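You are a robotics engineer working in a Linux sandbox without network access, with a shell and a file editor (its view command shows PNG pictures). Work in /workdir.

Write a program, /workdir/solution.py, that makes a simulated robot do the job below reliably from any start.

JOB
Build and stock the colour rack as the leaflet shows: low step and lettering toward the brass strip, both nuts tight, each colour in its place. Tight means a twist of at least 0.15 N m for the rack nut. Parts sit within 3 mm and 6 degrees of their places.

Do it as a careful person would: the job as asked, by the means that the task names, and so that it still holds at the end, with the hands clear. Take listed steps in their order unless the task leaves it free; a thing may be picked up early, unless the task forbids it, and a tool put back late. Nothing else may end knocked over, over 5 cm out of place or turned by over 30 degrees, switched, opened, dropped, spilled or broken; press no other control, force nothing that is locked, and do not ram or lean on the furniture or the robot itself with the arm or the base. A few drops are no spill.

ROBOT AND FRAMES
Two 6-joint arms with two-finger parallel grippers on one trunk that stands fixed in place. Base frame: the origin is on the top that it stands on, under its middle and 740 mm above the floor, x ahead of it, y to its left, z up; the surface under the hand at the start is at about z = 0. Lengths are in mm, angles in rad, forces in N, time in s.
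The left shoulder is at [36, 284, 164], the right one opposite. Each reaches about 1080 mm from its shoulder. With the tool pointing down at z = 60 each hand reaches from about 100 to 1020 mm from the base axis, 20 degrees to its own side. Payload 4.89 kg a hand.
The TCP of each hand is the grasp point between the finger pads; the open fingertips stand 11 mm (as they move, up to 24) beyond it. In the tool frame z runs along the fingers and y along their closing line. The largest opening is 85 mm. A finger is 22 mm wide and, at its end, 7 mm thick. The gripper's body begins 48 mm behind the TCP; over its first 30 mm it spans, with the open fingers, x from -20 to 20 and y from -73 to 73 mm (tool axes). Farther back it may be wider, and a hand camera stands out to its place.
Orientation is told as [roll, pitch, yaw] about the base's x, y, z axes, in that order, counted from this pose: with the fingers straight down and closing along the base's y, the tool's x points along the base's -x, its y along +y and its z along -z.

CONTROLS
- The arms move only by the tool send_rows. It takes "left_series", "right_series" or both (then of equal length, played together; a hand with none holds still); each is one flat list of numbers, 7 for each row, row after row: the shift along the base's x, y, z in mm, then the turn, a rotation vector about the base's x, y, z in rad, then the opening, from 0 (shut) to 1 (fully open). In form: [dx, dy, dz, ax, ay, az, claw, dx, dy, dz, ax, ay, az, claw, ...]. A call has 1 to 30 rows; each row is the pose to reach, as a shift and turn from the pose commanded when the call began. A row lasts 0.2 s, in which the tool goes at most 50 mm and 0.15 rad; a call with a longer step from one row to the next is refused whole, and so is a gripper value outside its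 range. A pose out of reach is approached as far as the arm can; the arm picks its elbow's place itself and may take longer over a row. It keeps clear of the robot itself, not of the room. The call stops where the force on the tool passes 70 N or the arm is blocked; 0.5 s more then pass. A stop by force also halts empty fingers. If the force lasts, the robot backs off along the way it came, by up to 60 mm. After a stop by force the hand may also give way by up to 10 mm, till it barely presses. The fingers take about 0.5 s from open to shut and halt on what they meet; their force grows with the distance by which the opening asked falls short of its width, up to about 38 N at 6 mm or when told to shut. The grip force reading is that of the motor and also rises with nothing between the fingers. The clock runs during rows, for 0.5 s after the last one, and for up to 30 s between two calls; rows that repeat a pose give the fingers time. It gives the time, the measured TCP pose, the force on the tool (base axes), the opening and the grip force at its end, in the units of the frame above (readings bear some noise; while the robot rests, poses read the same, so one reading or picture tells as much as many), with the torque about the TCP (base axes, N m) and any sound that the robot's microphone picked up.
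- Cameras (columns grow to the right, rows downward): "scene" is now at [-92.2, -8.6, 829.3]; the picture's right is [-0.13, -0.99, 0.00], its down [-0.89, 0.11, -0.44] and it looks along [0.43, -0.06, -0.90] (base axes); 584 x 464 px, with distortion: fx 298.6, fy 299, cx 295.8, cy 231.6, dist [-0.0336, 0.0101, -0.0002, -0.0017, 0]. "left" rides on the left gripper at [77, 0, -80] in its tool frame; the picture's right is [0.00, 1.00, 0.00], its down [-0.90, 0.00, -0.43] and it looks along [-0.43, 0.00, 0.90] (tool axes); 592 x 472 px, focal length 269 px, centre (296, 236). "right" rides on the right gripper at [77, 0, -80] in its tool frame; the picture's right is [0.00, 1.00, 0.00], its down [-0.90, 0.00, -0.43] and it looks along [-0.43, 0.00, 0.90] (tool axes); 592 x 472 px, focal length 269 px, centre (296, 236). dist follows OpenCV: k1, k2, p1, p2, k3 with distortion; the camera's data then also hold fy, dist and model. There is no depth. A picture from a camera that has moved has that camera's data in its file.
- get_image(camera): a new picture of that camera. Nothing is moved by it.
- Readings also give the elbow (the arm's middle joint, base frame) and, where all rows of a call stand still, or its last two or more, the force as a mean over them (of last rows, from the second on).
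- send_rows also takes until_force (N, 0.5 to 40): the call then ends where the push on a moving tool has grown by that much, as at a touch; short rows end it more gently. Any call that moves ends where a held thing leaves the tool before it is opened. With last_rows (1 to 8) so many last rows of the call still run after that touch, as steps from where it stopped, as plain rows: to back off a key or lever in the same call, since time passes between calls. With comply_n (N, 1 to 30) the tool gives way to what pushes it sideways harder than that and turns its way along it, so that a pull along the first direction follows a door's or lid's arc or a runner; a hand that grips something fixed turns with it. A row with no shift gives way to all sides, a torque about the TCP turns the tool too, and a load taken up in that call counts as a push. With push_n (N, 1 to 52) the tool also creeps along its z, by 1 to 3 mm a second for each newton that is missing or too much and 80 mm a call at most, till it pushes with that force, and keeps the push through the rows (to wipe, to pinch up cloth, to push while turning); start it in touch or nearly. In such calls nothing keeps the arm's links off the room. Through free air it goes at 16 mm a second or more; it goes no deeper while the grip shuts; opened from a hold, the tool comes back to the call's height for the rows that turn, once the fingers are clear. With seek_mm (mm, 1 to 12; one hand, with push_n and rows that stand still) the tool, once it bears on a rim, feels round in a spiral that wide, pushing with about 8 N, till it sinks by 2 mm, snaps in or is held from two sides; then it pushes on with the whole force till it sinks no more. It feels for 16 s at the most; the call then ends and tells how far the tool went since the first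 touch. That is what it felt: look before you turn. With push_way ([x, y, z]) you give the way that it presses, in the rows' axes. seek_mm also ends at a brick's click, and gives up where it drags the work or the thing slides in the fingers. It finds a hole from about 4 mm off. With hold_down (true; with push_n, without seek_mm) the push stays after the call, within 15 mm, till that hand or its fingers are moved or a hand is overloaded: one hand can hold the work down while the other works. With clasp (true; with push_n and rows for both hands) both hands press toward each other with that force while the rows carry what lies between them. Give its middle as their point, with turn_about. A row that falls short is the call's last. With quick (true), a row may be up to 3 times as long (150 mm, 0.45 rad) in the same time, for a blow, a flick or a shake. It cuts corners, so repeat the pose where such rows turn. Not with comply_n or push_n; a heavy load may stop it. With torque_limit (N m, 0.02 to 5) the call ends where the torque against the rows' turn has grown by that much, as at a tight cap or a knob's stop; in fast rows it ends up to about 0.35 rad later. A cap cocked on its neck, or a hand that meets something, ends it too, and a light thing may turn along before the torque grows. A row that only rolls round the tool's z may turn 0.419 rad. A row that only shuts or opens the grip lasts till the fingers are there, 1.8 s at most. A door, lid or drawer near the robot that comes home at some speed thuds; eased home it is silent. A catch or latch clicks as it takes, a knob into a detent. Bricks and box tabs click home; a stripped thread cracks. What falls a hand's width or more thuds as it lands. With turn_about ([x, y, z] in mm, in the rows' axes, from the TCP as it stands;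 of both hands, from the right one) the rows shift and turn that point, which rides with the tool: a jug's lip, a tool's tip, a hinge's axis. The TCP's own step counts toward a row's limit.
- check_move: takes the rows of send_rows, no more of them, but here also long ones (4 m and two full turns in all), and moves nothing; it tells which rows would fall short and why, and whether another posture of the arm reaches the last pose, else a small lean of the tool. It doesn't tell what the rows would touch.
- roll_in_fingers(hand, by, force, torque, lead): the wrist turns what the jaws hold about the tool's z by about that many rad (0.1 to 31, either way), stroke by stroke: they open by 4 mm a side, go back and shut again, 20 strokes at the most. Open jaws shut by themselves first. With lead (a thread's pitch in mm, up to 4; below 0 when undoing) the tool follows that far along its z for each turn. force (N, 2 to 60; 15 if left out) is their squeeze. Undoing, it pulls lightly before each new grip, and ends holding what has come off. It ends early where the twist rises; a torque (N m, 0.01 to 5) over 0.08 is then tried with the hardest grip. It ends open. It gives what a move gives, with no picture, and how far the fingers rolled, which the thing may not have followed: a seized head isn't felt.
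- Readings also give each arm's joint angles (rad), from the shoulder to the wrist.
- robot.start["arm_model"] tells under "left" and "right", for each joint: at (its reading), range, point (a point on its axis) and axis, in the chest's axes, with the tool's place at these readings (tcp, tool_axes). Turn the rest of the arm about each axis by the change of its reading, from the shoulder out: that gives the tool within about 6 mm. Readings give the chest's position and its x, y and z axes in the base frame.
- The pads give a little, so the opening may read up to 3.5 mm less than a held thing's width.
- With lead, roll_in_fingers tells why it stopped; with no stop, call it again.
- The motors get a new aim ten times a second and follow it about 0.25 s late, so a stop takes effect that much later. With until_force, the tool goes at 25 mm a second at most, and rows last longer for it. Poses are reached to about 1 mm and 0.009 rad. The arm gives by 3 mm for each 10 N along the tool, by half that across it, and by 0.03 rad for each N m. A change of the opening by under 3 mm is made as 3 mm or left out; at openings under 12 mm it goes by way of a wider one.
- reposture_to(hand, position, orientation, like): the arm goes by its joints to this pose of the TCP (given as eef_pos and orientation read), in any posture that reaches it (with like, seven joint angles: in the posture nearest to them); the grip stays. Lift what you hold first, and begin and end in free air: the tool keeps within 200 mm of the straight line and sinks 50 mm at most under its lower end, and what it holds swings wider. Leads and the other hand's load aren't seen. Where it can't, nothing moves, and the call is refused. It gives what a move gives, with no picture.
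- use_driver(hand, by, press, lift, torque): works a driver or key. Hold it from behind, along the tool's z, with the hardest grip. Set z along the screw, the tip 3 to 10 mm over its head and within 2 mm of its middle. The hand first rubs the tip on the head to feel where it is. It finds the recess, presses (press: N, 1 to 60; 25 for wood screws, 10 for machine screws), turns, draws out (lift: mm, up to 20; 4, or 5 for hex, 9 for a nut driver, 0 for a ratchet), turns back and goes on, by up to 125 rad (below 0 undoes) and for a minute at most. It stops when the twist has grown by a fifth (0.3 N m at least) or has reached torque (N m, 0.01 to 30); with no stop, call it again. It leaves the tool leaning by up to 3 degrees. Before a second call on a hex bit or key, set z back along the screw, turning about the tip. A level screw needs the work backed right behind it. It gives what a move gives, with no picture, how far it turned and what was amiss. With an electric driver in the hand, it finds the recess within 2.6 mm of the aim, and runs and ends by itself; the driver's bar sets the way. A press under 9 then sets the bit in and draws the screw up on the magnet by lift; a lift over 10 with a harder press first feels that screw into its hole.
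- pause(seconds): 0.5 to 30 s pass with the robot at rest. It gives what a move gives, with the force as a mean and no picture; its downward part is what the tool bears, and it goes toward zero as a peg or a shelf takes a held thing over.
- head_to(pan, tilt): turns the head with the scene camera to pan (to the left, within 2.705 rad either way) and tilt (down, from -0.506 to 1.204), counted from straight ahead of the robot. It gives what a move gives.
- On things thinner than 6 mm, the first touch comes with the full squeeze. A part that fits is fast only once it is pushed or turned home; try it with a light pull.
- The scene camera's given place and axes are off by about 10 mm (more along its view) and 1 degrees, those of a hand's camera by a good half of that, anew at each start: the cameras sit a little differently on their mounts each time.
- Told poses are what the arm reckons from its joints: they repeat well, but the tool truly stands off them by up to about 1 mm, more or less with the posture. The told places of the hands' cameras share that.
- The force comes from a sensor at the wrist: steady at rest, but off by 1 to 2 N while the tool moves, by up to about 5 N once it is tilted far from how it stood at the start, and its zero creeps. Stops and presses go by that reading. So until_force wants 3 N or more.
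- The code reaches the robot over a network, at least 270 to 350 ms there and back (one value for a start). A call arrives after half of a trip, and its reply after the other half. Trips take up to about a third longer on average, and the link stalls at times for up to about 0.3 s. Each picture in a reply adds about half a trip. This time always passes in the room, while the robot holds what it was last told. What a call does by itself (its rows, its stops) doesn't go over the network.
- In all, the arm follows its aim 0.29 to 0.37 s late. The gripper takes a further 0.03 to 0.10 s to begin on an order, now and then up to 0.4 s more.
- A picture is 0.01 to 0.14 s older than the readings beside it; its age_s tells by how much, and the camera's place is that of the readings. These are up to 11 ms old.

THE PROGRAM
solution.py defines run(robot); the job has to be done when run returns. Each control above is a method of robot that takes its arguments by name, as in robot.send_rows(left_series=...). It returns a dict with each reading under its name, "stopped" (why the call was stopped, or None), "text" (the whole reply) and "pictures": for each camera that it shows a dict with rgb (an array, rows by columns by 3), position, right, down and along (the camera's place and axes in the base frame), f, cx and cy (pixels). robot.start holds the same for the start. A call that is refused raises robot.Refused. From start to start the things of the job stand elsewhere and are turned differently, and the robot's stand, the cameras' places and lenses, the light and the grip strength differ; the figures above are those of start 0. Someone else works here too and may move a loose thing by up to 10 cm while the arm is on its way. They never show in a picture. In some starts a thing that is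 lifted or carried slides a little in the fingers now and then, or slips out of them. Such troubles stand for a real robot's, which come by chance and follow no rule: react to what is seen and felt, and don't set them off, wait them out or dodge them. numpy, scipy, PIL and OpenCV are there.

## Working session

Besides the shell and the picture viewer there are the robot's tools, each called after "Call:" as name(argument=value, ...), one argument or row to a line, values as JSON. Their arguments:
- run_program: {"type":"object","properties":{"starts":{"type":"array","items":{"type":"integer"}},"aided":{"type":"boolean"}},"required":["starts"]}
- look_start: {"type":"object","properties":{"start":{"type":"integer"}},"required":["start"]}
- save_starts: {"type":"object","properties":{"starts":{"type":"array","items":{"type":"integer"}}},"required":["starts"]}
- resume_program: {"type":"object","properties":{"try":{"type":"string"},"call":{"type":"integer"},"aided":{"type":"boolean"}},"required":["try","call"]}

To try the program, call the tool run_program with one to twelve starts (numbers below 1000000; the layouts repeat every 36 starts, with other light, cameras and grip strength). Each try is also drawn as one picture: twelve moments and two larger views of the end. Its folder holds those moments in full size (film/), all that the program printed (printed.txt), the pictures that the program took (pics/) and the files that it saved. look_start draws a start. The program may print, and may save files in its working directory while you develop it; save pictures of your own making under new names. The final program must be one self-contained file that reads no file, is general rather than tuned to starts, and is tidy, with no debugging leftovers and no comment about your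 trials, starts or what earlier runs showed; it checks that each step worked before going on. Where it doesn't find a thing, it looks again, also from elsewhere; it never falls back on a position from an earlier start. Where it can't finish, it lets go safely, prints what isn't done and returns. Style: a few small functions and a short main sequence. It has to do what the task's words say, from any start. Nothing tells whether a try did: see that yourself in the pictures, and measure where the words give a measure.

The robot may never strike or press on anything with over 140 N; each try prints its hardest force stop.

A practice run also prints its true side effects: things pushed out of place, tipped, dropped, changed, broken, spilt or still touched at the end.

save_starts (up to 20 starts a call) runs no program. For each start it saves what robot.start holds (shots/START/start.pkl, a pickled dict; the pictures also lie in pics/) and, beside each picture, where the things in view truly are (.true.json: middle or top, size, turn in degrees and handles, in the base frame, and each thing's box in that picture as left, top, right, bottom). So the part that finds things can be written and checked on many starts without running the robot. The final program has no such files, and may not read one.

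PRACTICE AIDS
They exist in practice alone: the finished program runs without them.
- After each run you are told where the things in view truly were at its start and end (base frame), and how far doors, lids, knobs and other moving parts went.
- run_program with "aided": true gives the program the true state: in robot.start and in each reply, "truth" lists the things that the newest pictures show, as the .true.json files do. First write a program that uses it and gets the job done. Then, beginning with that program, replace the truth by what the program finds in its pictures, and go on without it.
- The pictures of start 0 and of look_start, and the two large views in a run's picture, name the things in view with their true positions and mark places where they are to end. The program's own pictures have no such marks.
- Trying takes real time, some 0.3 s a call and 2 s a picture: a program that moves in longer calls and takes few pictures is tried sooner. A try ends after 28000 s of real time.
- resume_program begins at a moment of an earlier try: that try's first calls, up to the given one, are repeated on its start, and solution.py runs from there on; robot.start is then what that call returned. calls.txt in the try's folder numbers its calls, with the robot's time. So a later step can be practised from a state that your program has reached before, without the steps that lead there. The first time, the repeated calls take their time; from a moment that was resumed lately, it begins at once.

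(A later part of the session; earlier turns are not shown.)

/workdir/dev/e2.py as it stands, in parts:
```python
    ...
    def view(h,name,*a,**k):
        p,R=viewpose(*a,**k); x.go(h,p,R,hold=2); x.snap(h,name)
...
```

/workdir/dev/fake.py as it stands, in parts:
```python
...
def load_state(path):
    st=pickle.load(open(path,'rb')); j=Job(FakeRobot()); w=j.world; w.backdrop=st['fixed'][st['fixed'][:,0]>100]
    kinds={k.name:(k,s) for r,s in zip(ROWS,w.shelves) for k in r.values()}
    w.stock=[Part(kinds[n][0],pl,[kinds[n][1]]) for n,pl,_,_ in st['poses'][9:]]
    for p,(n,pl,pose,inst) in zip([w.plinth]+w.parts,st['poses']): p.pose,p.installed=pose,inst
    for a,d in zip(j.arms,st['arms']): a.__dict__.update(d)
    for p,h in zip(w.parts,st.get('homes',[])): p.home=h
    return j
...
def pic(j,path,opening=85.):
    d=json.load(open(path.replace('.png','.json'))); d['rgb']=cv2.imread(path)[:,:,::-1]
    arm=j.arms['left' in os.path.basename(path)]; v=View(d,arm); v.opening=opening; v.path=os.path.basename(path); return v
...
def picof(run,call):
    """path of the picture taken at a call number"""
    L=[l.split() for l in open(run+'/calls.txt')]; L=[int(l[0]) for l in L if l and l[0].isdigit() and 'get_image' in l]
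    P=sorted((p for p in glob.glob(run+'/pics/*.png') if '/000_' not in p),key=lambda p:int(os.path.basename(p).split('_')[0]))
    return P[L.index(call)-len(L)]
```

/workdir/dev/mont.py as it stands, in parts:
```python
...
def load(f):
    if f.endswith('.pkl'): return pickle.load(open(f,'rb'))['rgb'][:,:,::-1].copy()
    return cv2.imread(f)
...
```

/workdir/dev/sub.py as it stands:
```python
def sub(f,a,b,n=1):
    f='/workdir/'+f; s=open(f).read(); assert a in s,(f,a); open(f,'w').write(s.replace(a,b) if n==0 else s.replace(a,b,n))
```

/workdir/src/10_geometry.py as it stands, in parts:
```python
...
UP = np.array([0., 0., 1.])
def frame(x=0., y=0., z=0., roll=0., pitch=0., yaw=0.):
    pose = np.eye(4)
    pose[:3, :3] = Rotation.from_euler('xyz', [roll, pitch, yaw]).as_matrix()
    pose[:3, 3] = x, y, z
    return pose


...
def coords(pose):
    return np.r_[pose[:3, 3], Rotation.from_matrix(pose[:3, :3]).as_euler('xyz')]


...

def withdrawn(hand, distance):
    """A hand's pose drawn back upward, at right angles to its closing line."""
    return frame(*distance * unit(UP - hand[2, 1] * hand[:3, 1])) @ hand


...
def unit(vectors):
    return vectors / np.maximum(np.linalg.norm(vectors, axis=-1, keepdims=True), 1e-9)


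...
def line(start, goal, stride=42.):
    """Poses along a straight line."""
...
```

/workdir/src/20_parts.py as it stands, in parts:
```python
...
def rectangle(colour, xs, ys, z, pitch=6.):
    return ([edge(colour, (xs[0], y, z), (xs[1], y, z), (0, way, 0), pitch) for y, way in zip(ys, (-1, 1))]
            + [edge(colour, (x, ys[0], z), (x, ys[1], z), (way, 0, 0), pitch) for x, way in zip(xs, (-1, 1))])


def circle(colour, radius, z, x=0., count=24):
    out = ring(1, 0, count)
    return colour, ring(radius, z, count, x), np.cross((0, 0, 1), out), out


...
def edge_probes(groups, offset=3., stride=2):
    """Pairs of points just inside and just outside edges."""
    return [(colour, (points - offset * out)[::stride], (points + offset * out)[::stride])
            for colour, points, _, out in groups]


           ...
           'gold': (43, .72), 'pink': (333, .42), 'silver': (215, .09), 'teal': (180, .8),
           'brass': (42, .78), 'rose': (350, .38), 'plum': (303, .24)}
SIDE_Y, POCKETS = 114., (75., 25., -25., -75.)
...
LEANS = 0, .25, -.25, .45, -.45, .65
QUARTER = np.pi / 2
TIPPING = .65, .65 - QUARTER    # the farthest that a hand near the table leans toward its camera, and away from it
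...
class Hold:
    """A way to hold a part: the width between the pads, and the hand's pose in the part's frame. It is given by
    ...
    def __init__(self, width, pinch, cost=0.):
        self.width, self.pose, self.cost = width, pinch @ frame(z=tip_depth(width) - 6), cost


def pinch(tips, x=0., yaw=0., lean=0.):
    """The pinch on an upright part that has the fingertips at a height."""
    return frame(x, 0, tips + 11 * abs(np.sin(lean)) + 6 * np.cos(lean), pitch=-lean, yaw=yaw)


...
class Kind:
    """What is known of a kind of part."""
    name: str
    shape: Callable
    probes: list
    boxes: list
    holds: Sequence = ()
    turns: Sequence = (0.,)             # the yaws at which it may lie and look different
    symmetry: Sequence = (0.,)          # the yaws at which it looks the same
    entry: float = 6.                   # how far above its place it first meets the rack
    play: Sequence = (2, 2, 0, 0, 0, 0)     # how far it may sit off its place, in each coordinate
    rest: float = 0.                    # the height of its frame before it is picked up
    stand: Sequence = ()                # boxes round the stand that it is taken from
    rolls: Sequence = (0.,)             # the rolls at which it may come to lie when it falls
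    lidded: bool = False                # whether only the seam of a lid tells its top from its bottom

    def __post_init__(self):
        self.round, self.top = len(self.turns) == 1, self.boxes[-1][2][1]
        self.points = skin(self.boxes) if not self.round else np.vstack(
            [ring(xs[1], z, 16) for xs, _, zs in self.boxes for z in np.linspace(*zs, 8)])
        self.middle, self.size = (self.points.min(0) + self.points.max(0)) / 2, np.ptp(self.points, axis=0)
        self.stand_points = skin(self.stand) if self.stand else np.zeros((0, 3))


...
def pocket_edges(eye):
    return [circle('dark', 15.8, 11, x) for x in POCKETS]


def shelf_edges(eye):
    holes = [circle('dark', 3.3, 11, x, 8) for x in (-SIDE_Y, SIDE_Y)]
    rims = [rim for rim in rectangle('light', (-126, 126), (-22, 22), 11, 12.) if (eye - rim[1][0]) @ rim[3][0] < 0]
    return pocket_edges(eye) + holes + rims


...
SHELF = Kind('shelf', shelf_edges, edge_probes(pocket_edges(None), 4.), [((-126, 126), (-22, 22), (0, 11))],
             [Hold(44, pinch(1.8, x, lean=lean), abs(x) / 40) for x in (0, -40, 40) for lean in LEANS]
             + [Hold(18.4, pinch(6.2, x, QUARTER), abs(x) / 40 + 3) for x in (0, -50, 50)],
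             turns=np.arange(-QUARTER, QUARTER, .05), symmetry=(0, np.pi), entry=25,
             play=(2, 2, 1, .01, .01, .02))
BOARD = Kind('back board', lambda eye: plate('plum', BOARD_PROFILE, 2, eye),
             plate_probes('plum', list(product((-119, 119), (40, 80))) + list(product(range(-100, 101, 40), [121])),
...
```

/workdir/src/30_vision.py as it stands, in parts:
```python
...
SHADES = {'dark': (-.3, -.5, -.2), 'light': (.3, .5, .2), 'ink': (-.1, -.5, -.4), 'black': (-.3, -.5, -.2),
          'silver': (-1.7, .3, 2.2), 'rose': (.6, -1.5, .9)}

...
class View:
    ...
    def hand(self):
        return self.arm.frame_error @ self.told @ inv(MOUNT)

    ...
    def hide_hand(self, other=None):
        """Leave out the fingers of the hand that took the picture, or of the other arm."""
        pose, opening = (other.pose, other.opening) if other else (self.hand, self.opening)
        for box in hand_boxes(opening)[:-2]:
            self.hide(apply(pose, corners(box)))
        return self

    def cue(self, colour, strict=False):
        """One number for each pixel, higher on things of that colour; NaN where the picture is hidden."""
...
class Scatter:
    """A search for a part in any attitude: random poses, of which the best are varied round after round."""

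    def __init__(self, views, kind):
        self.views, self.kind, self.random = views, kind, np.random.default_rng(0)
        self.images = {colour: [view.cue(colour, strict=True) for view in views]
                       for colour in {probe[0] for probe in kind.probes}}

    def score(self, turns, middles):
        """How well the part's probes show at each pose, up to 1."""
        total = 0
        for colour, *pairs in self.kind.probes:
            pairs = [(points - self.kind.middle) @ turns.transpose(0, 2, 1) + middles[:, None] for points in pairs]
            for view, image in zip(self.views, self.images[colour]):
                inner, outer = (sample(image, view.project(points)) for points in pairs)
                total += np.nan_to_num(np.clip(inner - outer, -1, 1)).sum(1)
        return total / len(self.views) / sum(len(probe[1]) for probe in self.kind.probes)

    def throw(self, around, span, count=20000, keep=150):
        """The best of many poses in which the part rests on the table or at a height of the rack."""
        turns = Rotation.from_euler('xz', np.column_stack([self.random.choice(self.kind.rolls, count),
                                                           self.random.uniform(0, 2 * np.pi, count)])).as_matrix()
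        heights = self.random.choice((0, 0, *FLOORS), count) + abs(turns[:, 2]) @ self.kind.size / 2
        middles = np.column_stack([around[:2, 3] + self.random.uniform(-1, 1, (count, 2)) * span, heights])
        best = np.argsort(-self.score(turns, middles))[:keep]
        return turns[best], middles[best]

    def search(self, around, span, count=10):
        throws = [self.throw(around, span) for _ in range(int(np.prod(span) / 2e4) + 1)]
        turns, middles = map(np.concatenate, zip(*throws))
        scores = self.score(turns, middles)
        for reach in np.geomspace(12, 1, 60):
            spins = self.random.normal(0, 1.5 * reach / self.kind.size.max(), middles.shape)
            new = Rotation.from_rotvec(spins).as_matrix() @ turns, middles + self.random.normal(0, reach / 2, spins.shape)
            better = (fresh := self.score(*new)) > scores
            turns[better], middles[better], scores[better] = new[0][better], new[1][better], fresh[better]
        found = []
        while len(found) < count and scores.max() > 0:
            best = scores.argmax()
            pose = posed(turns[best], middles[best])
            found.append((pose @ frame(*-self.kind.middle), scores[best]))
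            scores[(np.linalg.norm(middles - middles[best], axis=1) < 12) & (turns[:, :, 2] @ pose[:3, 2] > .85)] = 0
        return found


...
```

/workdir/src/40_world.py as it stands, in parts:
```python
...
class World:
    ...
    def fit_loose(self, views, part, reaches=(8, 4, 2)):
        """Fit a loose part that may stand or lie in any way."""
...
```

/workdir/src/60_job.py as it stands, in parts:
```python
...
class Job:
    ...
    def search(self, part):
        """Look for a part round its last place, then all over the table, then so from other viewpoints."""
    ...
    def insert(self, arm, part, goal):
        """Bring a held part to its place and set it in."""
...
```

```bash
cd /workdir && cat dev/trace.py dev/build.sh dev/lg.sh dev/fake.py dev/off.py dev/drops.py tmp/t3.py
```

```text
# ======== dev tracing (not part of the solution)
import functools, pickle, sys, os, time as _time
np.set_printoptions(precision=2, suppress=True, linewidth=200)
_S = {'n': 0, 'clock': 0}
def _log(*a): print('[%d %.0fs]' % (_S['n'], _S['clock']), *a, flush=True)
class _Robot:
    def __init__(s, r): s._r = r; s.start = r.start; s.Refused = r.Refused
    def __getattr__(s, name):
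        def call(**k):
            _S['n'] += 1
            rep = getattr(s._r, name)(**k); _S['clock'] = rep.get('clock', _S['clock'])
            if rep.get('truth') and name == 'get_image': _S.setdefault('truth', {}).update({(t['name'], i): (_S['n'], t['centre'], t['yaw'], t['tilt']) for t in rep['truth'] for i in [[u for u in rep['truth'] if u['name'] == t['name']].index(t)]}); pickle.dump(rep['truth'], open('truth%04d.pkl' % _S['n'], 'wb'))
            opts = {a: b for a, b in k.items() if 'series' not in a}
            if name == 'check_move':
                if 'every row is in reach' not in rep['text']: _log('   no:', rep['text'][:110].replace('\n', ' '))
            elif name != 'get_image':
                t = rep['text']; extra = [x for x in rep if x not in s.start and x not in ('stopped', 'text', 'pictures') and not x.startswith(('left_', 'right_')) and 'joints allow' not in x and 'stopped in' not in x]
                h = k.get('hand') or ('left' if 'left_series' in k else 'right')
                if rep['stopped'] or 'seek_mm' in k or name != 'send_rows' or extra:
                    _log('  ', name, opts, 'z %.1f' % rep[h + '_eef_pos'][2], 'F', rep[h + '_wrist_force'], 'open', rep[h + '_opening'], (rep['stopped'] or '')[:90 if 'until_force' in k else 400], {x: rep[x] for x in extra},
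                         ' | '.join(l for l in t.split('\n') if not l.startswith(('left_', 'right_', 'clock', 'chest', 'head')) and 'joints allow' not in l)[:500] if name != 'send_rows' or 'seek_mm' in k else '')
            return rep
        return call
def _wrap(cls, name, before=None, after=None):
    f = getattr(cls, name)
    if isinstance(cls.__dict__[name], staticmethod): f = (lambda h: lambda self, *a, **k: h(*a, **k))(f)
    @functools.wraps(f)
    def g(self, *a, **k):
        m = before(self, *a, **k) if before else None
        try: r = f(self, *a, **k)
        except Trouble as t:
            if not hasattr(t, 'told'): t.told = 1; _log('!!', name, t)
            raise
        if after: after(self, m, r, *a, **k)
        return r
    setattr(cls, name, g)
def _fit_after(w, before, r, views, parts, slack, about=None, reaches=None):
    caller = sys._getframe(2).f_code.co_name
    up = [sys._getframe(k).f_code.co_name for k in (3, 4, 5)]
    if 'find' in up or caller == 'fit_held' and reaches == (8, 4, 2): return
    A = before if about is None or caller == 'fit_rack' else about; d = coords(inv(A) @ parts[0].pose @ inv(before) @ A)
    _log('   fit', caller, parts[0].kind.name, views[0].arm.name, 'agree %.2f' % r, d[:3], (d[3:] * 1000).round())
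    ref = parts[0].pose; im = _draw(views[0], w.shape(parts, ref), ref)
    cv2.imwrite('f%04d_%s_%s.jpg' % (_S['n'], caller, parts[0].kind.name.split()[-1]), im, [1, 88])
def _draw(view, shape, pose):
    im = np.clip(view.rgb * 150, 0, 255).astype(np.uint8)[:, :, ::-1].copy()
    im = cv2.resize(im, None, fx=2, fy=2, interpolation=cv2.INTER_CUBIC)
    m = match(view, shape, pose, 2); px = view.project(apply(pose, m[0])); e = misfit(view, m, pose)
    for p, ok, er in zip(px, m[3], e):
        cv2.circle(im, tuple(np.round(((p + .5) * 2 - .5) * 16).astype(int)), 22, (0, 255, 0) if ok and abs(er) < 1 else (0, 0, 255), -1, cv2.LINE_AA, 4)
    return im[::-1, ::-1]
_wrap(World, 'fit', lambda w, views, parts, *a, **k: parts[0].pose, _fit_after)
_wrap(World, 'find', None, lambda w, m, r, views, part, *a, **k: (not r or a or k) and _log('find', part.kind.name, r, part.pose is not None and (part.middle, 'tilt %.2f' % tilt(part.pose))))
_wrap(World, 'fit_held', lambda w, views, part, hand: part.pose, lambda w, m, r, views, part, hand: (r < .6 or np.abs(part.pose - m).max() > 2.5) and _log(' HELD %.2f' % r, coords(inv(hand) @ part.pose @ inv(m) @ hand)))
_wrap(Job, 'survey', None, lambda j, m, r: _log('survey', *['%s(%d,%d)' % (p.kind.name.split()[0], *p.pose[:2, 3]) for p in j.world.known]))
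def _save(j, part):
    w = j.world; i = w.parts.index(part); _log('==== part', i, part.kind.name)
    st = {'fixed': w.backdrop, 'poses': [(p.kind.name, p.place, p.pose, p.installed) for p in [w.plinth] + w.parts], 'homes': [p.home for p in w.parts], 'n': _S['n'],
          'arms': [{k: getattr(a, k) for k in ('mount_error', 'frame_error', 'bias', 'claw', 'aim')} for a in j.arms]}
    pickle.dump(st, open('state%02d.pkl' % i, 'wb'))
_wrap(Job, 'install', _save)
_wrap(Job, 'plan', None, lambda j, m, r, part: _log(' plan', r[0].name, 'hand', coords(part.pose @ r[0].hold.pose), 'w', r[0].hold.width, 'goal', coords(r[1] @ r[0].hold.pose)))
_wrap(Job, 'pick', None, lambda j, m, r, arm, *a: _log(' picked, opening', arm.opening, 'F', arm.reply[arm.name + '_wrist_force']))
_lower = Job.lower
def _low(arm, goal, *a):
    _S['goal'] = goal; n = _S['n']; r = _lower(arm, goal, *a); _log(' lower:', r, 'calls', _S['n'] - n, arm.pose[:3, 3] - goal[:3, 3], 'F', arm.reply[arm.name + '_wrist_force']); return r
Job.lower = staticmethod(_low)
_wrap(Job, 'inspect', None, lambda j, m, r, arm, part: _log(' seated', coords(inv(j.world.plinth.pose @ part.place) @ part.pose) * [1, 1, 1, 100, 100, 100]))
def _sent(arm, m, r, poses, **k):
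    e = arm.pose[:3, 3] - poses[-1][:3, 3]
    if 'push_n' in k or k.get('until_force') == 4 and 'goal' in _S and arm.pose[2, 3] - _S['goal'][2, 3] > 3 + 4 * (arm.hold.width == 22.6): _log('   RUB' if 'push_n' in k else '   CATCH', arm.pose[:3, 3] - _S['goal'][:3, 3], 'F', arm.reply[arm.name + '_wrist_force'], 'M', arm.reply[arm.name + '_moment'])
    if not r and np.linalg.norm(e) > 3 and not k: _log('   off course', arm.name, e, 'F', arm.reply[arm.name + '_wrist_force'], 'bias', arm.bias)
_wrap(Arm, 'send', None, _sent)
_wrap(Arm, 'look', lambda a: a.bias.copy(), lambda a, m, r: np.linalg.norm(a.bias - m) > 1 and _log('   bias jump', a.name, a.bias - m))
for _n in ('insert', 'look_for', 'measure', 'travel', 'lift', 'let_go', 'put', 'tighten', 'release'): _wrap(Job, _n)
_real_print = print
_OUT = open('log.txt', 'w')
def _log(*a): _real_print('[%d %.0fs]' % (_S['n'], _S['clock']), *a, file=_OUT, flush=True)
_run = run
RESUME = LAST = None
def run(robot):
    robot = _Robot(robot)
    if RESUME:
        st = pickle.loads(RESUME); _S['n'] = st['n']
        def survey(j):
            w = j.world; w.backdrop = st['fixed'][st['fixed'][:, 0] > 100]; kinds = {k.name: (k, s) for r, s in zip(ROWS, w.shelves) for k in r.values()}
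            w.stock = [Part(kinds[n][0], pl, [kinds[n][1]]) for n, pl, _, _ in st['poses'][9:]]
            for p, (n, pl, pose, inst) in zip([w.plinth] + w.parts, st['poses']): p.pose, p.installed = pose, inst
            for a, d in zip(j.arms, st['arms']): a.__dict__.update(d)
            for p, h in zip(w.parts, st.get('homes', [])): p.home = h
        Job.survey = survey
    inst = Job.install
    def install(j, part):
        if part.installed: return True
        if LAST is not None and j.world.parts.index(part) > LAST: raise Trouble('dev stop')
        return inst(j, part)
    Job.install = install
    _run(robot)
#!/bin/bash
# dev/build.sh [LAST part index] [state pkl]   -> traced solution.py ; dev/build.sh final -> clean
cd /workdir
if [ "$1" = final ]; then cat src/*.py > solution.py; exit; fi
cat src/*.py dev/trace.py > solution.py
[ -n "$1" ] && [ "$1" != - ] && echo "LAST = $1" >> solution.py
[ -n "$2" ] && python3 -c "
import pickle,zlib,base64,numpy as np
st=pickle.load(open('$2','rb')); st['fixed']=st['fixed'].astype(np.float16).astype(np.float32); import sys; print('resume at call',st['n'],file=sys.stderr)
print('import zlib,base64; RESUME = zlib.decompress(base64.b64decode(%r))'%base64.b64encode(zlib.compress(pickle.dumps(st))))" >> solution.py
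python3 -m py_compile solution.py
#!/bin/bash
# compact log view: dev/lg.sh RUNDIR [from-call] [to-call]
awk -v a=${2:-0} -v b=${3:-99999} '{n=substr($1,2)+0} n>=a && n<=b' $1/log.txt | grep -v "fit inspect\|   no: \|'until_force': 4} z" | sed -e 's/stopped in row [0-9]* ([a-z]* hand): //g; s/; the commanded pose is now the measured one//g; s/  */ /g; s/fit_loose //; s/{.hand.*0.8}//; s/{.push_n.*-1\]}/SEEK/' | cut -c1-${W:-150}
exec(open('/workdir/dev/off.py').read())
class FakeRobot:
    class Refused(Exception): pass
    def __init__(s): s.start=pickle.load(open('/workdir/shots/3/start.pkl','rb'))
    def check_move(s,**k): return {'text':'every row is in reach'}
def load_state(path):
    st=pickle.load(open(path,'rb')); j=Job(FakeRobot()); w=j.world; w.backdrop=st['fixed'][st['fixed'][:,0]>100]
    kinds={k.name:(k,s) for r,s in zip(ROWS,w.shelves) for k in r.values()}
    w.stock=[Part(kinds[n][0],pl,[kinds[n][1]]) for n,pl,_,_ in st['poses'][9:]]
    for p,(n,pl,pose,inst) in zip([w.plinth]+w.parts,st['poses']): p.pose,p.installed=pose,inst
    for a,d in zip(j.arms,st['arms']): a.__dict__.update(d)
    for p,h in zip(w.parts,st.get('homes',[])): p.home=h
    return j
import json
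def pic(j,path,opening=85.):
    d=json.load(open(path.replace('.png','.json'))); d['rgb']=cv2.imread(path)[:,:,::-1]
    arm=j.arms['left' in os.path.basename(path)]; v=View(d,arm); v.opening=opening; v.path=os.path.basename(path); return v
def survey_views(j,run):
    n=pickle.load(open(run+'/state00.pkl','rb'))['n']
    k=sum('get_image' in l and int(l.split()[0])<=n for l in open(run+'/calls.txt'))
    P=sorted((p for p in glob.glob(run+'/pics/*.png') if '/000_' not in p),key=lambda p:int(os.path.basename(p).split('_')[0]))[:k]
    return [pic(j,p).hide_hand() for p in P]
def picof(run,call):
    """path of the picture taken at a call number"""
    L=[l.split() for l in open(run+'/calls.txt')]; L=[int(l[0]) for l in L if l and l[0].isdigit() and 'get_image' in l]
    P=sorted((p for p in glob.glob(run+'/pics/*.png') if '/000_' not in p),key=lambda p:int(os.path.basename(p).split('_')[0]))
    return P[L.index(call)-len(L)]
import sys,glob,pickle,time,os
sys.path.insert(0,'/workdir/dev')
for _f in sorted(glob.glob('/workdir/src/*.py')): exec(compile(open(_f).read(),_f,'exec'))
from mont import mont
np.set_printoptions(precision=3,suppress=True,linewidth=160)
class FakeArm:
    def __init__(s,name='left'): s.name=name; s.opening=85; s.frame_error=np.eye(4); s.mount_error=np.eye(4); s.load=None
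def LV(path,arm): return View(pickle.load(open(path,'rb')),arm)
def draw(view,items=(),scale=2,reach=2,crop=None):
    im=np.clip(view.rgb*140,0,255).astype(np.uint8)[:,:,::-1].copy()
    im[view.hidden>0]=im[view.hidden>0]//2+np.uint8([60,0,0])
    im=cv2.resize(im,None,fx=scale,fy=scale,interpolation=cv2.INTER_CUBIC); allp=[]
    for shape,pose in items:
        m=match(view,shape,pose,reach); px=view.project(apply(pose,m[0])); e=misfit(view,m,pose); allp.append(px)
        for p,ok,er in zip(px,m[3],e):
            cv2.circle(im,tuple(np.round(((p+.5)*scale-.5)*16).astype(int)),20,(0,255,0) if ok and abs(er)<1 else (0,0,255),-1,cv2.LINE_AA,4)
    if crop is not None and allp and len(np.vstack(allp)):
        a=np.vstack(allp); lo=np.maximum(a.min(0)-crop,0)*scale; hi=(a.max(0)+crop)*scale
        im=im[int(lo[1]):int(hi[1]),int(lo[0]):int(hi[0])]
    return im[::-1,::-1].copy()
def ogrid(view,pose,a0,a1,b0,b1,res=.125,step=10,plane='xz',off=0):
    g=np.stack(np.meshgrid(np.arange(a0,a1,res),np.arange(b1,b0,-res)),-1)
    pts=np.insert(g,{'xz':1,'xy':2,'yz':0}[plane],off,axis=2)
    uv=np.float32(view.project(apply(pose,pts.reshape(-1,3))).reshape(g.shape))
    im=cv2.remap(np.clip(view.rgb*150,0,255).astype(np.uint8),uv[...,0],uv[...,1],cv2.INTER_CUBIC)[:,:,::-1].copy()
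    for a in np.arange(np.ceil(a0/step)*step,a1,step):
        u=int(round((a-a0)/res)); cv2.putText(im,'%d'%a,(u-10,12),0,0.38,(0,255,255))
        for b in np.arange(np.ceil(b0/step)*step,b1,step):
            v=int(round((b1-b)/res)); cv2.drawMarker(im,(u,v),(0,255,0),0,5); cv2.putText(im,'%d'%b,(0,v+4),0,0.38,(0,255,255))
    return im
def survey(path):
    S=pickle.load(open(path,'rb')); arms={n:FakeArm(n) for n in('right','left')}
    V={k:View(p,arms[k.split('_')[0]]) for k,p in S.items() if '_' in k}
    cp=path.replace('survey.pkl','cal2.pkl')
    if not os.path.exists(cp):
        P=spot_plinth(V['right_E'],frame(400,-100),(280,450),.5); C={}
        for n in arms:
            W=[v for k,v in V.items() if k.startswith(n+'_c')]
            Q=calibrate(arms[n],W,P); C[n]=(arms[n].mount_error,Q,[round(agreement([w],plinth_edges,Q),2) for w in W])
        pickle.dump(C,open(cp,'wb'))
    C=pickle.load(open(cp,'rb'))
    for n in arms: arms[n].mount_error=C[n][0]; arms[n].C=C[n]
    arms['left'].frame_error=C['right'][1]@inv(C['left'][1])
    for v in V.values(): v.hide_hand()
    T={}
    for k,t in S.get('truth',{}).items():
        for th in t: T.setdefault(th['name'],{})[tuple(th['centre'])]=th
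    return V,C['right'][1],{k:list(v.values()) for k,v in T.items()}
SURVEYS=sorted(glob.glob('/workdir/runs/010_start*/survey.pkl'))


# ---- dev: drop each part somewhere on its way and photograph how it lies
def _install(j, part):
    i = j.world.parts.index(part)
    if part.installed or i < FIRST: return
    if i > LAST: raise Trouble('dev stop')
    rng = np.random.default_rng(SEED + i)
    try:
        arm, turn = j.plan(part); j.pick(arm, part); j.lift(arm, part)
        way = j.route(arm, raised(j.world.target(part) @ frame(yaw=turn) @ inv(arm.grip), part.kind.entry + 14))
        cut = int(rng.uniform(.1, 1) * len(way)) + 1
        way = way + way[-1:] * 3
        if cut > 24: arm.send(way[:cut - 24]); way = way[cut - 24:]; cut = 24
        rows = arm.series(way[:cut + 2]); key = arm.name + '_series'
        for k in (cut - 1, cut, cut + 1): rows[key][7 * k + 6] = (arm.hold.width + 14) / 85
        arm.reply = j.robot.send_rows(**rows); arm.aim = arm.pose
        drop = way[cut - 1] @ arm.grip; arm.load = arm.grip = arm.hold = None; arm.claw = 1.
        arm.go(raised(arm.aim, 60))
        spot = (*drop[:2, 3], 20); ahead = np.arctan2(*(spot[:2] - arm.base)[::-1]); calls = []; truth = None
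        for view in j.look_from(arm, [sight(spot, ahead + t, .4, 330) for t in (0, 1.1, -1.1)], 250):
            calls.append(_S['n']); T = pickle.load(open('truth%04d.pkl' % _S['n'], 'rb'))
            w = part.kind.name.split()
            T = [t for t in T if w[0] in t['name'] and w[-1] in t['name'] and not any(o is not part and o.kind is part.kind and np.hypot(*(apply(o.pose, (0, 0, 10))[:2] - t['centre'][:2])) < 12 for o in j.world.known)]
            if T: truth = min(T, key=lambda t: np.hypot(*(np.array(t['centre'][:2]) - spot[:2])))
        close = []
        if truth:
            part.pose = frame(*truth['centre']) @ frame(z=-part.kind.top / 2)
            for view in j.look_from(arm, [sight(truth['centre'], ahead + t, .25, 190 if part.kind.round else 260) for t in (-.8, .8)]): close.append(_S['n'])
        else: part.pose = None
        _log('DROP', part.kind.name, 'from', drop[:3, 3], 'cut', cut, len(way) - 3, '->', truth and (truth['centre'], truth['tilt'], truth['yaw']))
        pickle.dump(dict(i=i, drop=drop, calls=calls, close=close, truth=truth, poses=[p.pose for p in [j.world.plinth] + j.world.parts]), open('drop%02d.pkl' % i, 'wb'))
    except Trouble as t:
        _log('skip', t); j.let_go(part)
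Job.install = _install
exec(open('dev/fake.py').read())
import warnings
for run,state in (('027_start4',8),('028_start4',0),('029_start4',2),('030_start4',5)):
    run='runs/'+run
    for f in sorted(glob.glob(run+'/drop*.pkl')):
        d=pickle.load(open(f,'rb')); j=load_state('runs/025_start4/state%02d.pkl'%state); w=j.world
        if not d['truth']: print(f,'no truth'); continue
        for p,pose in zip([w.plinth]+w.parts,d['poses']): p.pose=pose
        for p in w.parts[state:d['i']]:
            if not (p.pose is None or p.standing): p.pose=frame(*d['poses'][w.parts.index(p)+1][:3,3]) if p.kind.round else None
        p=w.parts[d['i']]; p.pose=d['drop']; V=[pic(j,picof(run,c)).hide_hand() for c in d['calls']]
        t=time.time(); ok=w.find(V,p,frame(*p.middle[:2],20),(190,190),.12,True); t=time.time()-t
        T=d['truth']; print(run[5:8],p.kind.name.ljust(14),ok,'%.1fs'%t,'err',(p.middle-T['centre']).round(1),'tilt %.0f/%.0f'%(np.degrees(tilt(p.pose)),T['tilt']),'z %.1f'%p.middle[2],end=' ')
        C=[pic(j,picof(run,c)).hide_hand() for c in d['close']]
        if ok and len(C)>1: a=w.fit_loose(C,p,(6,3,2)); print('| %.2f'%a,(p.middle-T['centre']).round(1),'%.0f'%np.degrees(tilt(p.pose)),end='')
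        print()
        if ok and C: cv2.imwrite('tmp/d%s_%02d.png'%(run[5:8],d['i']),cv2.resize(draw(C[0],[(w.shape([p],p.pose),p.pose)],3,crop=25),(260,260)))
ims=[cv2.imread(f) for f in sorted(glob.glob('tmp/d0*.png'))]
while len(ims)%5: ims.append(ims[0]*0)
cv2.imwrite('tmp/m.png',np.vstack([np.hstack(ims[i:i+5]) for i in range(0,len(ims),5)]))
```

```bash
cd /workdir && ls runs/032_start1 | head -80; W=220 dev/lg.sh runs/032_start1 140 200 | head -80
```

```text
calls.txt
f0076_fit_level_side.jpg
f0078_fit_level_side.jpg
f0086_fit_rack_plinth.jpg
f0093_fit_held_side.jpg
f0105_fit_rack_plinth.jpg
f0105_inspect_side.jpg
f0114_fit_level_side.jpg
f0116_fit_level_side.jpg
f0124_fit_rack_plinth.jpg
f0133_fit_held_side.jpg
f0145_fit_rack_plinth.jpg
f0145_inspect_side.jpg
f0149_fit_level_shelf.jpg
f0151_fit_level_shelf.jpg
f0154_fit_level_shelf.jpg
f0180_fit_level_shelf.jpg
f0180_fit_loose_shelf.jpg
f0265_fit_level_shelf.jpg
f0265_fit_loose_shelf.jpg
f0273_fit_level_shelf.jpg
f0336_fit_level_shelf.jpg
f0421_fit_level_shelf.jpg
f0421_fit_loose_shelf.jpg
f0473_fit_level_shelf.jpg
f0475_fit_level_shelf.jpg
f0537_fit_level_shelf.jpg
f0539_fit_level_shelf.jpg
f0561_fit_level_shelf.jpg
f0563_fit_level_shelf.jpg
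f0566_fit_level_shelf.jpg
f0574_fit_rack_plinth.jpg
f0577_fit_held_shelf.jpg
f0593_fit_rack_plinth.jpg
f0593_inspect_shelf.jpg
f0593_inspect_side.jpg
f0597_fit_level_shelf.jpg
f0599_fit_level_shelf.jpg
f0646_fit_level_shelf.jpg
f0648_fit_level_shelf.jpg
f0651_fit_level_shelf.jpg
f0657_fit_rack_plinth.jpg
f0660_fit_held_shelf.jpg
f0675_fit_rack_plinth.jpg
f0675_inspect_shelf.jpg
f0675_inspect_side.jpg
f0786_fit_level_shelf.jpg
f0786_fit_loose_shelf.jpg
f0794_fit_level_shelf.jpg
f0856_fit_level_shelf.jpg
f0856_fit_loose_shelf.jpg
f0864_fit_level_shelf.jpg
f0866_fit_level_shelf.jpg
film
film.png
log.txt
pics
printed.txt
solution.py
state00.pkl
state01.pkl
state02.pkl
state03.pkl
state04.pkl
truth0006.pkl
truth0009.pkl
truth0012.pkl
truth0015.pkl
truth0018.pkl
truth0021.pkl
truth0024.pkl
truth0027.pkl
truth0030.pkl
truth0033.pkl
truth0036.pkl
truth0039.pkl
truth0045.pkl
truth0048.pkl
truth0051.pkl
truth0054.pkl
[145 317s] fit fit_rack plinth right agree 0.92 [ 0.01 -0.21 -0.27] [0. 0. 1.]
[145 317s] seated [-0.09 -0.57 0. 0. 0. 0.04]
[145 317s] ==== part 2 shelf
[148 327s] plan right hand [ 366.91 -366.83 30.82 0. 0. 1.57] w 18.4 goal [ 346.71 -187.88 68.97 0. 0. 0.01]
[149 327s] fit fit_level shelf right agree 0.97 [-0.16 0.92 0. ] [ 0. 0. -0.]
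[151 329s] fit fit_level shelf right agree 0.66 [-0.08 0.28 0. ] [ 0. 0. -1.]
[154 333s] fit fit_level shelf right agree 0.59 [0.37 0. 0. ] [0. 0. 1.]
[155 335s] picked, opening 18.0 F [-0.7, 0.2, 2.0]
[159 342s] send_rows {} z 264.2 F [0.2, 0.3, 0.3] open 8.8 the held thing left the tool {} 
[159 342s] !! insert the right hand did not arrive: the held thing left the tool
[171 362s] find shelf True (array([ 338.92, -264.08, 10.65]), 'tilt 0.10')
[180 382s] fit shelf right agree 0.33 [ 0.72 -3.1 -4.65] [194. -86. 36.]
[180 382s] fit fit_level shelf right agree 0.36 [-0.04 -0.72 -0. ] [-0. 0. -6.]
[183 394s] !! plan it is out of reach
[187 406s] bias jump right [-0.03 0.75 -1.1 ]
[193 418s] find shelf False (array([ 339. , -261.19, 6.32]), 'tilt 0.19')
```

```bash
cd /workdir && cat > tmp/v1.py <<'E'
exec(open('dev/fake.py').read())
j=load_state('runs/032_start1/state02.pkl')
ims=[]
for c in (165,168,171,180):
    p=picof('runs/032_start1',c); print(p); ims.append(cv2.imread(p)[::-1,::-1])
cv2.imwrite('tmp/m.png',np.vstack([np.hstack(ims[:2]),np.hstack(ims[2:])]))
for t in pickle.load(open('runs/032_start1/truth0168.pkl','rb')): print(t['name'],t['centre'],t['yaw'],t['tilt'])
E
python3 tmp/v1.py
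```

```text
runs/032_start1/pics/198_right.png
runs/032_start1/pics/201_right.png
runs/032_start1/pics/205_right.png
runs/032_start1/pics/215_right.pngTraceback (most recent call last):
  File "/workdir/tmp/v1.py", line 7, in <module>
    for t in pickle.load(open('runs/032_start1/truth0168.pkl','rb')): print(t['name'],t['centre'],t['yaw'],t['tilt'])
                         ~~~~^^^^^^^^^^^^^^^^^^^^^^^^^^^^^^^^^^^^^^
FileNotFoundError: [Errno 2] No such file or directory: 'runs/032_start1/truth0168.pkl'
```

View /workdir/tmp/m.png

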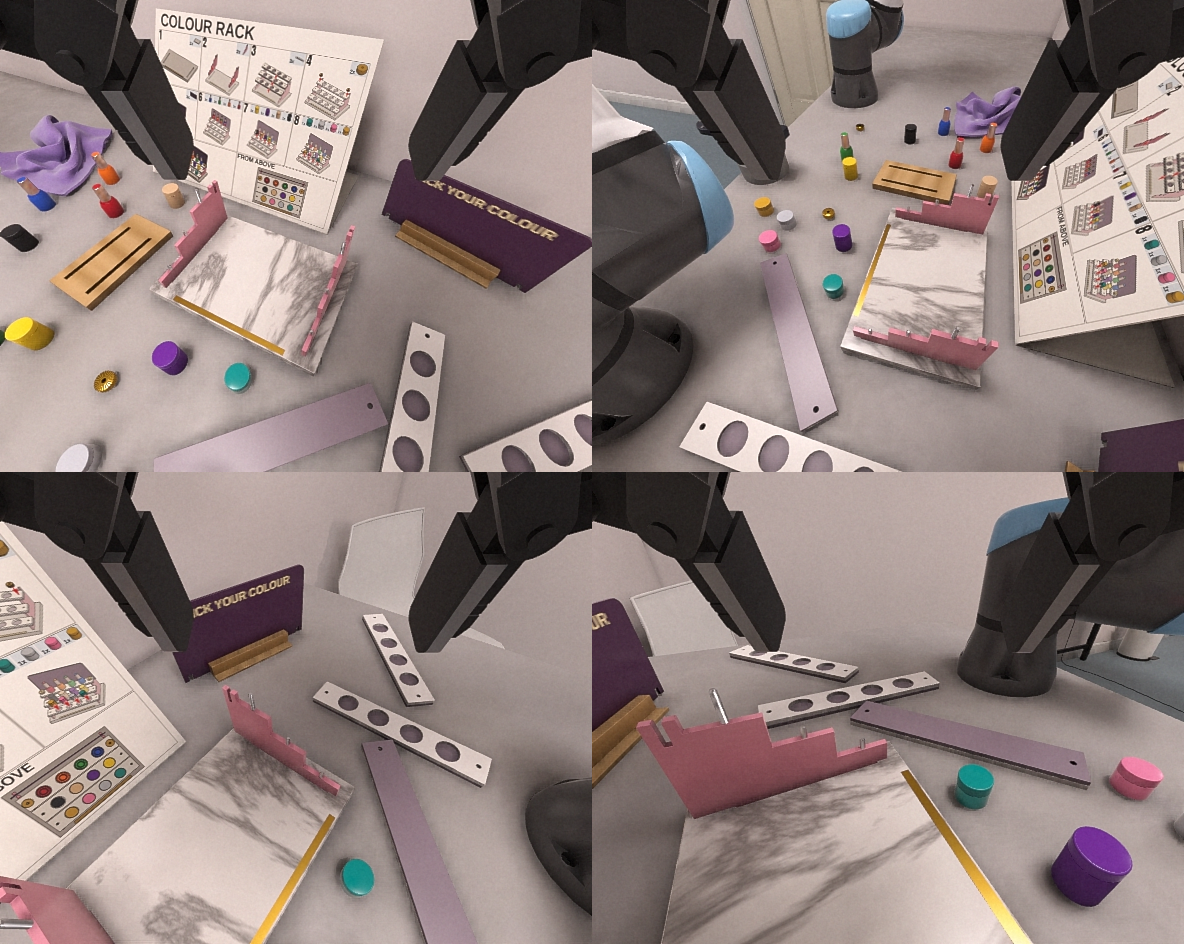

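```bash
cd /workdir && cp -r src tmp/src_v3 && cat dev/sub.py && cat > tmp/e1.py <<'E'
import sys; sys.path.insert(0,'dev')
from sub import sub
G,P,V,W,A,J=['src/'+n for n in ('10_geometry.py','20_parts.py','30_vision.py','40_world.py','50_arm.py','60_job.py')]
sub(G,'''def withdrawn(hand, distance):
    """A hand's pose drawn back upward, at right angles to its closing line."""
    return frame(*distance * unit(UP - hand[2, 1] * hand[:3, 1])) @ hand
''','''def withdrawn(hand, distance):
    """A hand's pose drawn back along its fingers."""
    return hand @ frame(z=distance)
''')
sub(P,"""'brass': (42, .78), 'rose': (350, .38), 'plum': (303, .24)}""","""'brass': (42, .78), 'rose': (350, .38), 'plum': (303, .24), 'mauve': (280, .1)}""")
sub(P,'''    holes = [circle('dark', 3.3, 11, x, 8) for x in (-SIDE_Y, SIDE_Y)]
    rims = [rim for rim in rectangle('light', (-126, 126), (-22, 22), 11, 12.) if (eye - rim[1][0]) @ rim[3][0] < 0]
    return pocket_edges(eye) + holes + rims
''','''    colour, z, pockets = ('light', 11, pocket_edges(eye)) if eye[2] > 5 else ('mauve', 0, [])
    holes = [circle('dark', 3.3, z, x, 8) for x in (-SIDE_Y, SIDE_Y)]
    rims = [rim for rim in rectangle(colour, (-126, 126), (-22, 22), z, 12.) if (eye - rim[1][0]) @ rim[3][0] < 0]
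    return pockets + holes + rims
''')
sub(P,'''    lidded: bool = False ''','''    underside: Sequence = ()            # its probes when it lies upside down
    lidded: bool = False ''')
sub(P,'''             [Hold(44, pinch(1.8, x, lean=lean), abs(x) / 40) for x in (0, -40, 40) for lean in LEANS]
             + [Hold(18.4, pinch(6.2, x, QUARTER), abs(x) / 40 + 3) for x in (0, -50, 50)],
             turns=np.arange(-QUARTER, QUARTER, .05), symmetry=(0, np.pi), entry=25,
             play=(2, 2, 1, .01, .01, .02))
''','''             [Hold(44, pinch(1.8, x, lean=lean), abs(x) / 40) for x in (0, -40, 40) for lean in (*LEANS, TIPPING[1])]
             + [Hold(18.4, pinch(6.2, x, QUARTER), abs(x) / 40 + 3) for x in (0, -50, 50)]
             + [Hold(44, frame(z=11, roll=np.pi) @ pinch(1.5, x, lean=lean)) for x in (-30, 30) for lean in TIPPING],
             turns=np.arange(-QUARTER, QUARTER, .05), symmetry=(0, np.pi), entry=25, play=(2, 2, 1, .01, .01, .02),
             underside=edge_probes(rectangle('mauve', (-126, 126), (-22, 22), 0, 10.), 7., 1))
''')
sub(V,"""'silver': (-1.7, .3, 2.2), 'rose': (.6, -1.5, .9)}""","""'silver': (-1.7, .3, 2.2), 'rose': (.6, -1.5, .9), 'mauve': (1.5, -4, 2.5)}""")
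sub(V,'''    def __init__(self, views, kind):
        self.views, self.kind, self.random = views, kind, np.random.default_rng(0)
        self.images = {colour: [view.cue(colour, strict=True) for view in views]
                       for colour in {probe[0] for probe in kind.probes}}
''','''    def __init__(self, views, kind, probes, rolls):
        self.views, self.kind, self.probes, self.rolls = views, kind, probes, rolls
        self.random = np.random.default_rng(0)
        self.images = {colour: [view.cue(colour, strict=True) for view in views]
                       for colour in {probe[0] for probe in probes}}
''')
sub(V,"for colour, *pairs in self.kind.probes:","for colour, *pairs in self.probes:")
sub(V,"sum(len(probe[1]) for probe in self.kind.probes)","sum(len(probe[1]) for probe in self.probes)")
sub(V,"self.random.choice(self.kind.rolls, count)","self.random.choice(self.rolls, count)")
sub(V,'''            new = Rotation.from_rotvec(spins).as_matrix() @ turns, middles + self.random.normal(0, reach / 2, spins.shape)
''','''            shifts = self.random.normal(0, reach / 2, middles.shape)
            new = Rotation.from_rotvec(spins).as_matrix() @ turns, middles + shifts
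''')
E
python3 tmp/e1.py && cat > tmp/v1.py <<'E'
exec(open('dev/fake.py').read())
j=load_state('runs/032_start1/state02.pkl')
V=[pic(j,picof('runs/032_start1',c)).hide_hand() for c in (165,168,171)]
ims=[np.uint8(np.nan_to_num(v.cue('mauve',True))*255)[::-1,::-1] for v in V]+[np.uint8(np.clip(np.nan_to_num(v.cue('mauve'))*300+100,0,255))[::-1,::-1] for v in V]
cv2.imwrite('tmp/m.png',cv2.resize(np.vstack([np.hstack(ims[:3]),np.hstack(ims[3:])]),None,fx=.6,fy=.6))
t=time.time()
for pose,s in Scatter(V,SHELF,SHELF.underside,(np.pi,)).search(frame(330,-280),(190,190),5):
    p=j.world.shelves[0]; p.pose=pose; a=j.world.fit_loose(V,p); print('%.2f %.2f'%(s,a),coords(pose),coords(p.pose))
print(time.time()-t)
E
python3 tmp/v1.py
```

```text
def sub(f,a,b,n=1):
    f='/workdir/'+f; s=open(f).read(); assert a in s,(f,a); open(f,'w').write(s.replace(a,b) if n==0 else s.replace(a,b,n))
0.58 0.98 [ 240.128 -314.198   14.326    3.01     0.046   -0.829] [ 234.695 -310.502   11.222    3.073    0.002   -0.831]
0.56 0.98 [ 234.595 -311.14     1.897   -3.024   -0.086    2.286] [ 234.767 -310.424   10.87    -3.049    0.       2.311]
0.53 0.99 [ 247.041 -323.472    7.553   -2.988   -0.179    2.265] [ 234.688 -310.567   11.199   -3.081   -0.004    2.31 ]
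0.53 0.71 [ 220.308 -296.145    8.116    3.14     0.136    2.341] [ 225.024 -300.532   11.       3.142   -0.       2.312]
0.52 0.98 [ 234.936 -307.241   26.659    3.12    -0.023    2.313] [ 234.419 -310.701   11.      -3.142   -0.       2.311]
1.8892927169799805
```

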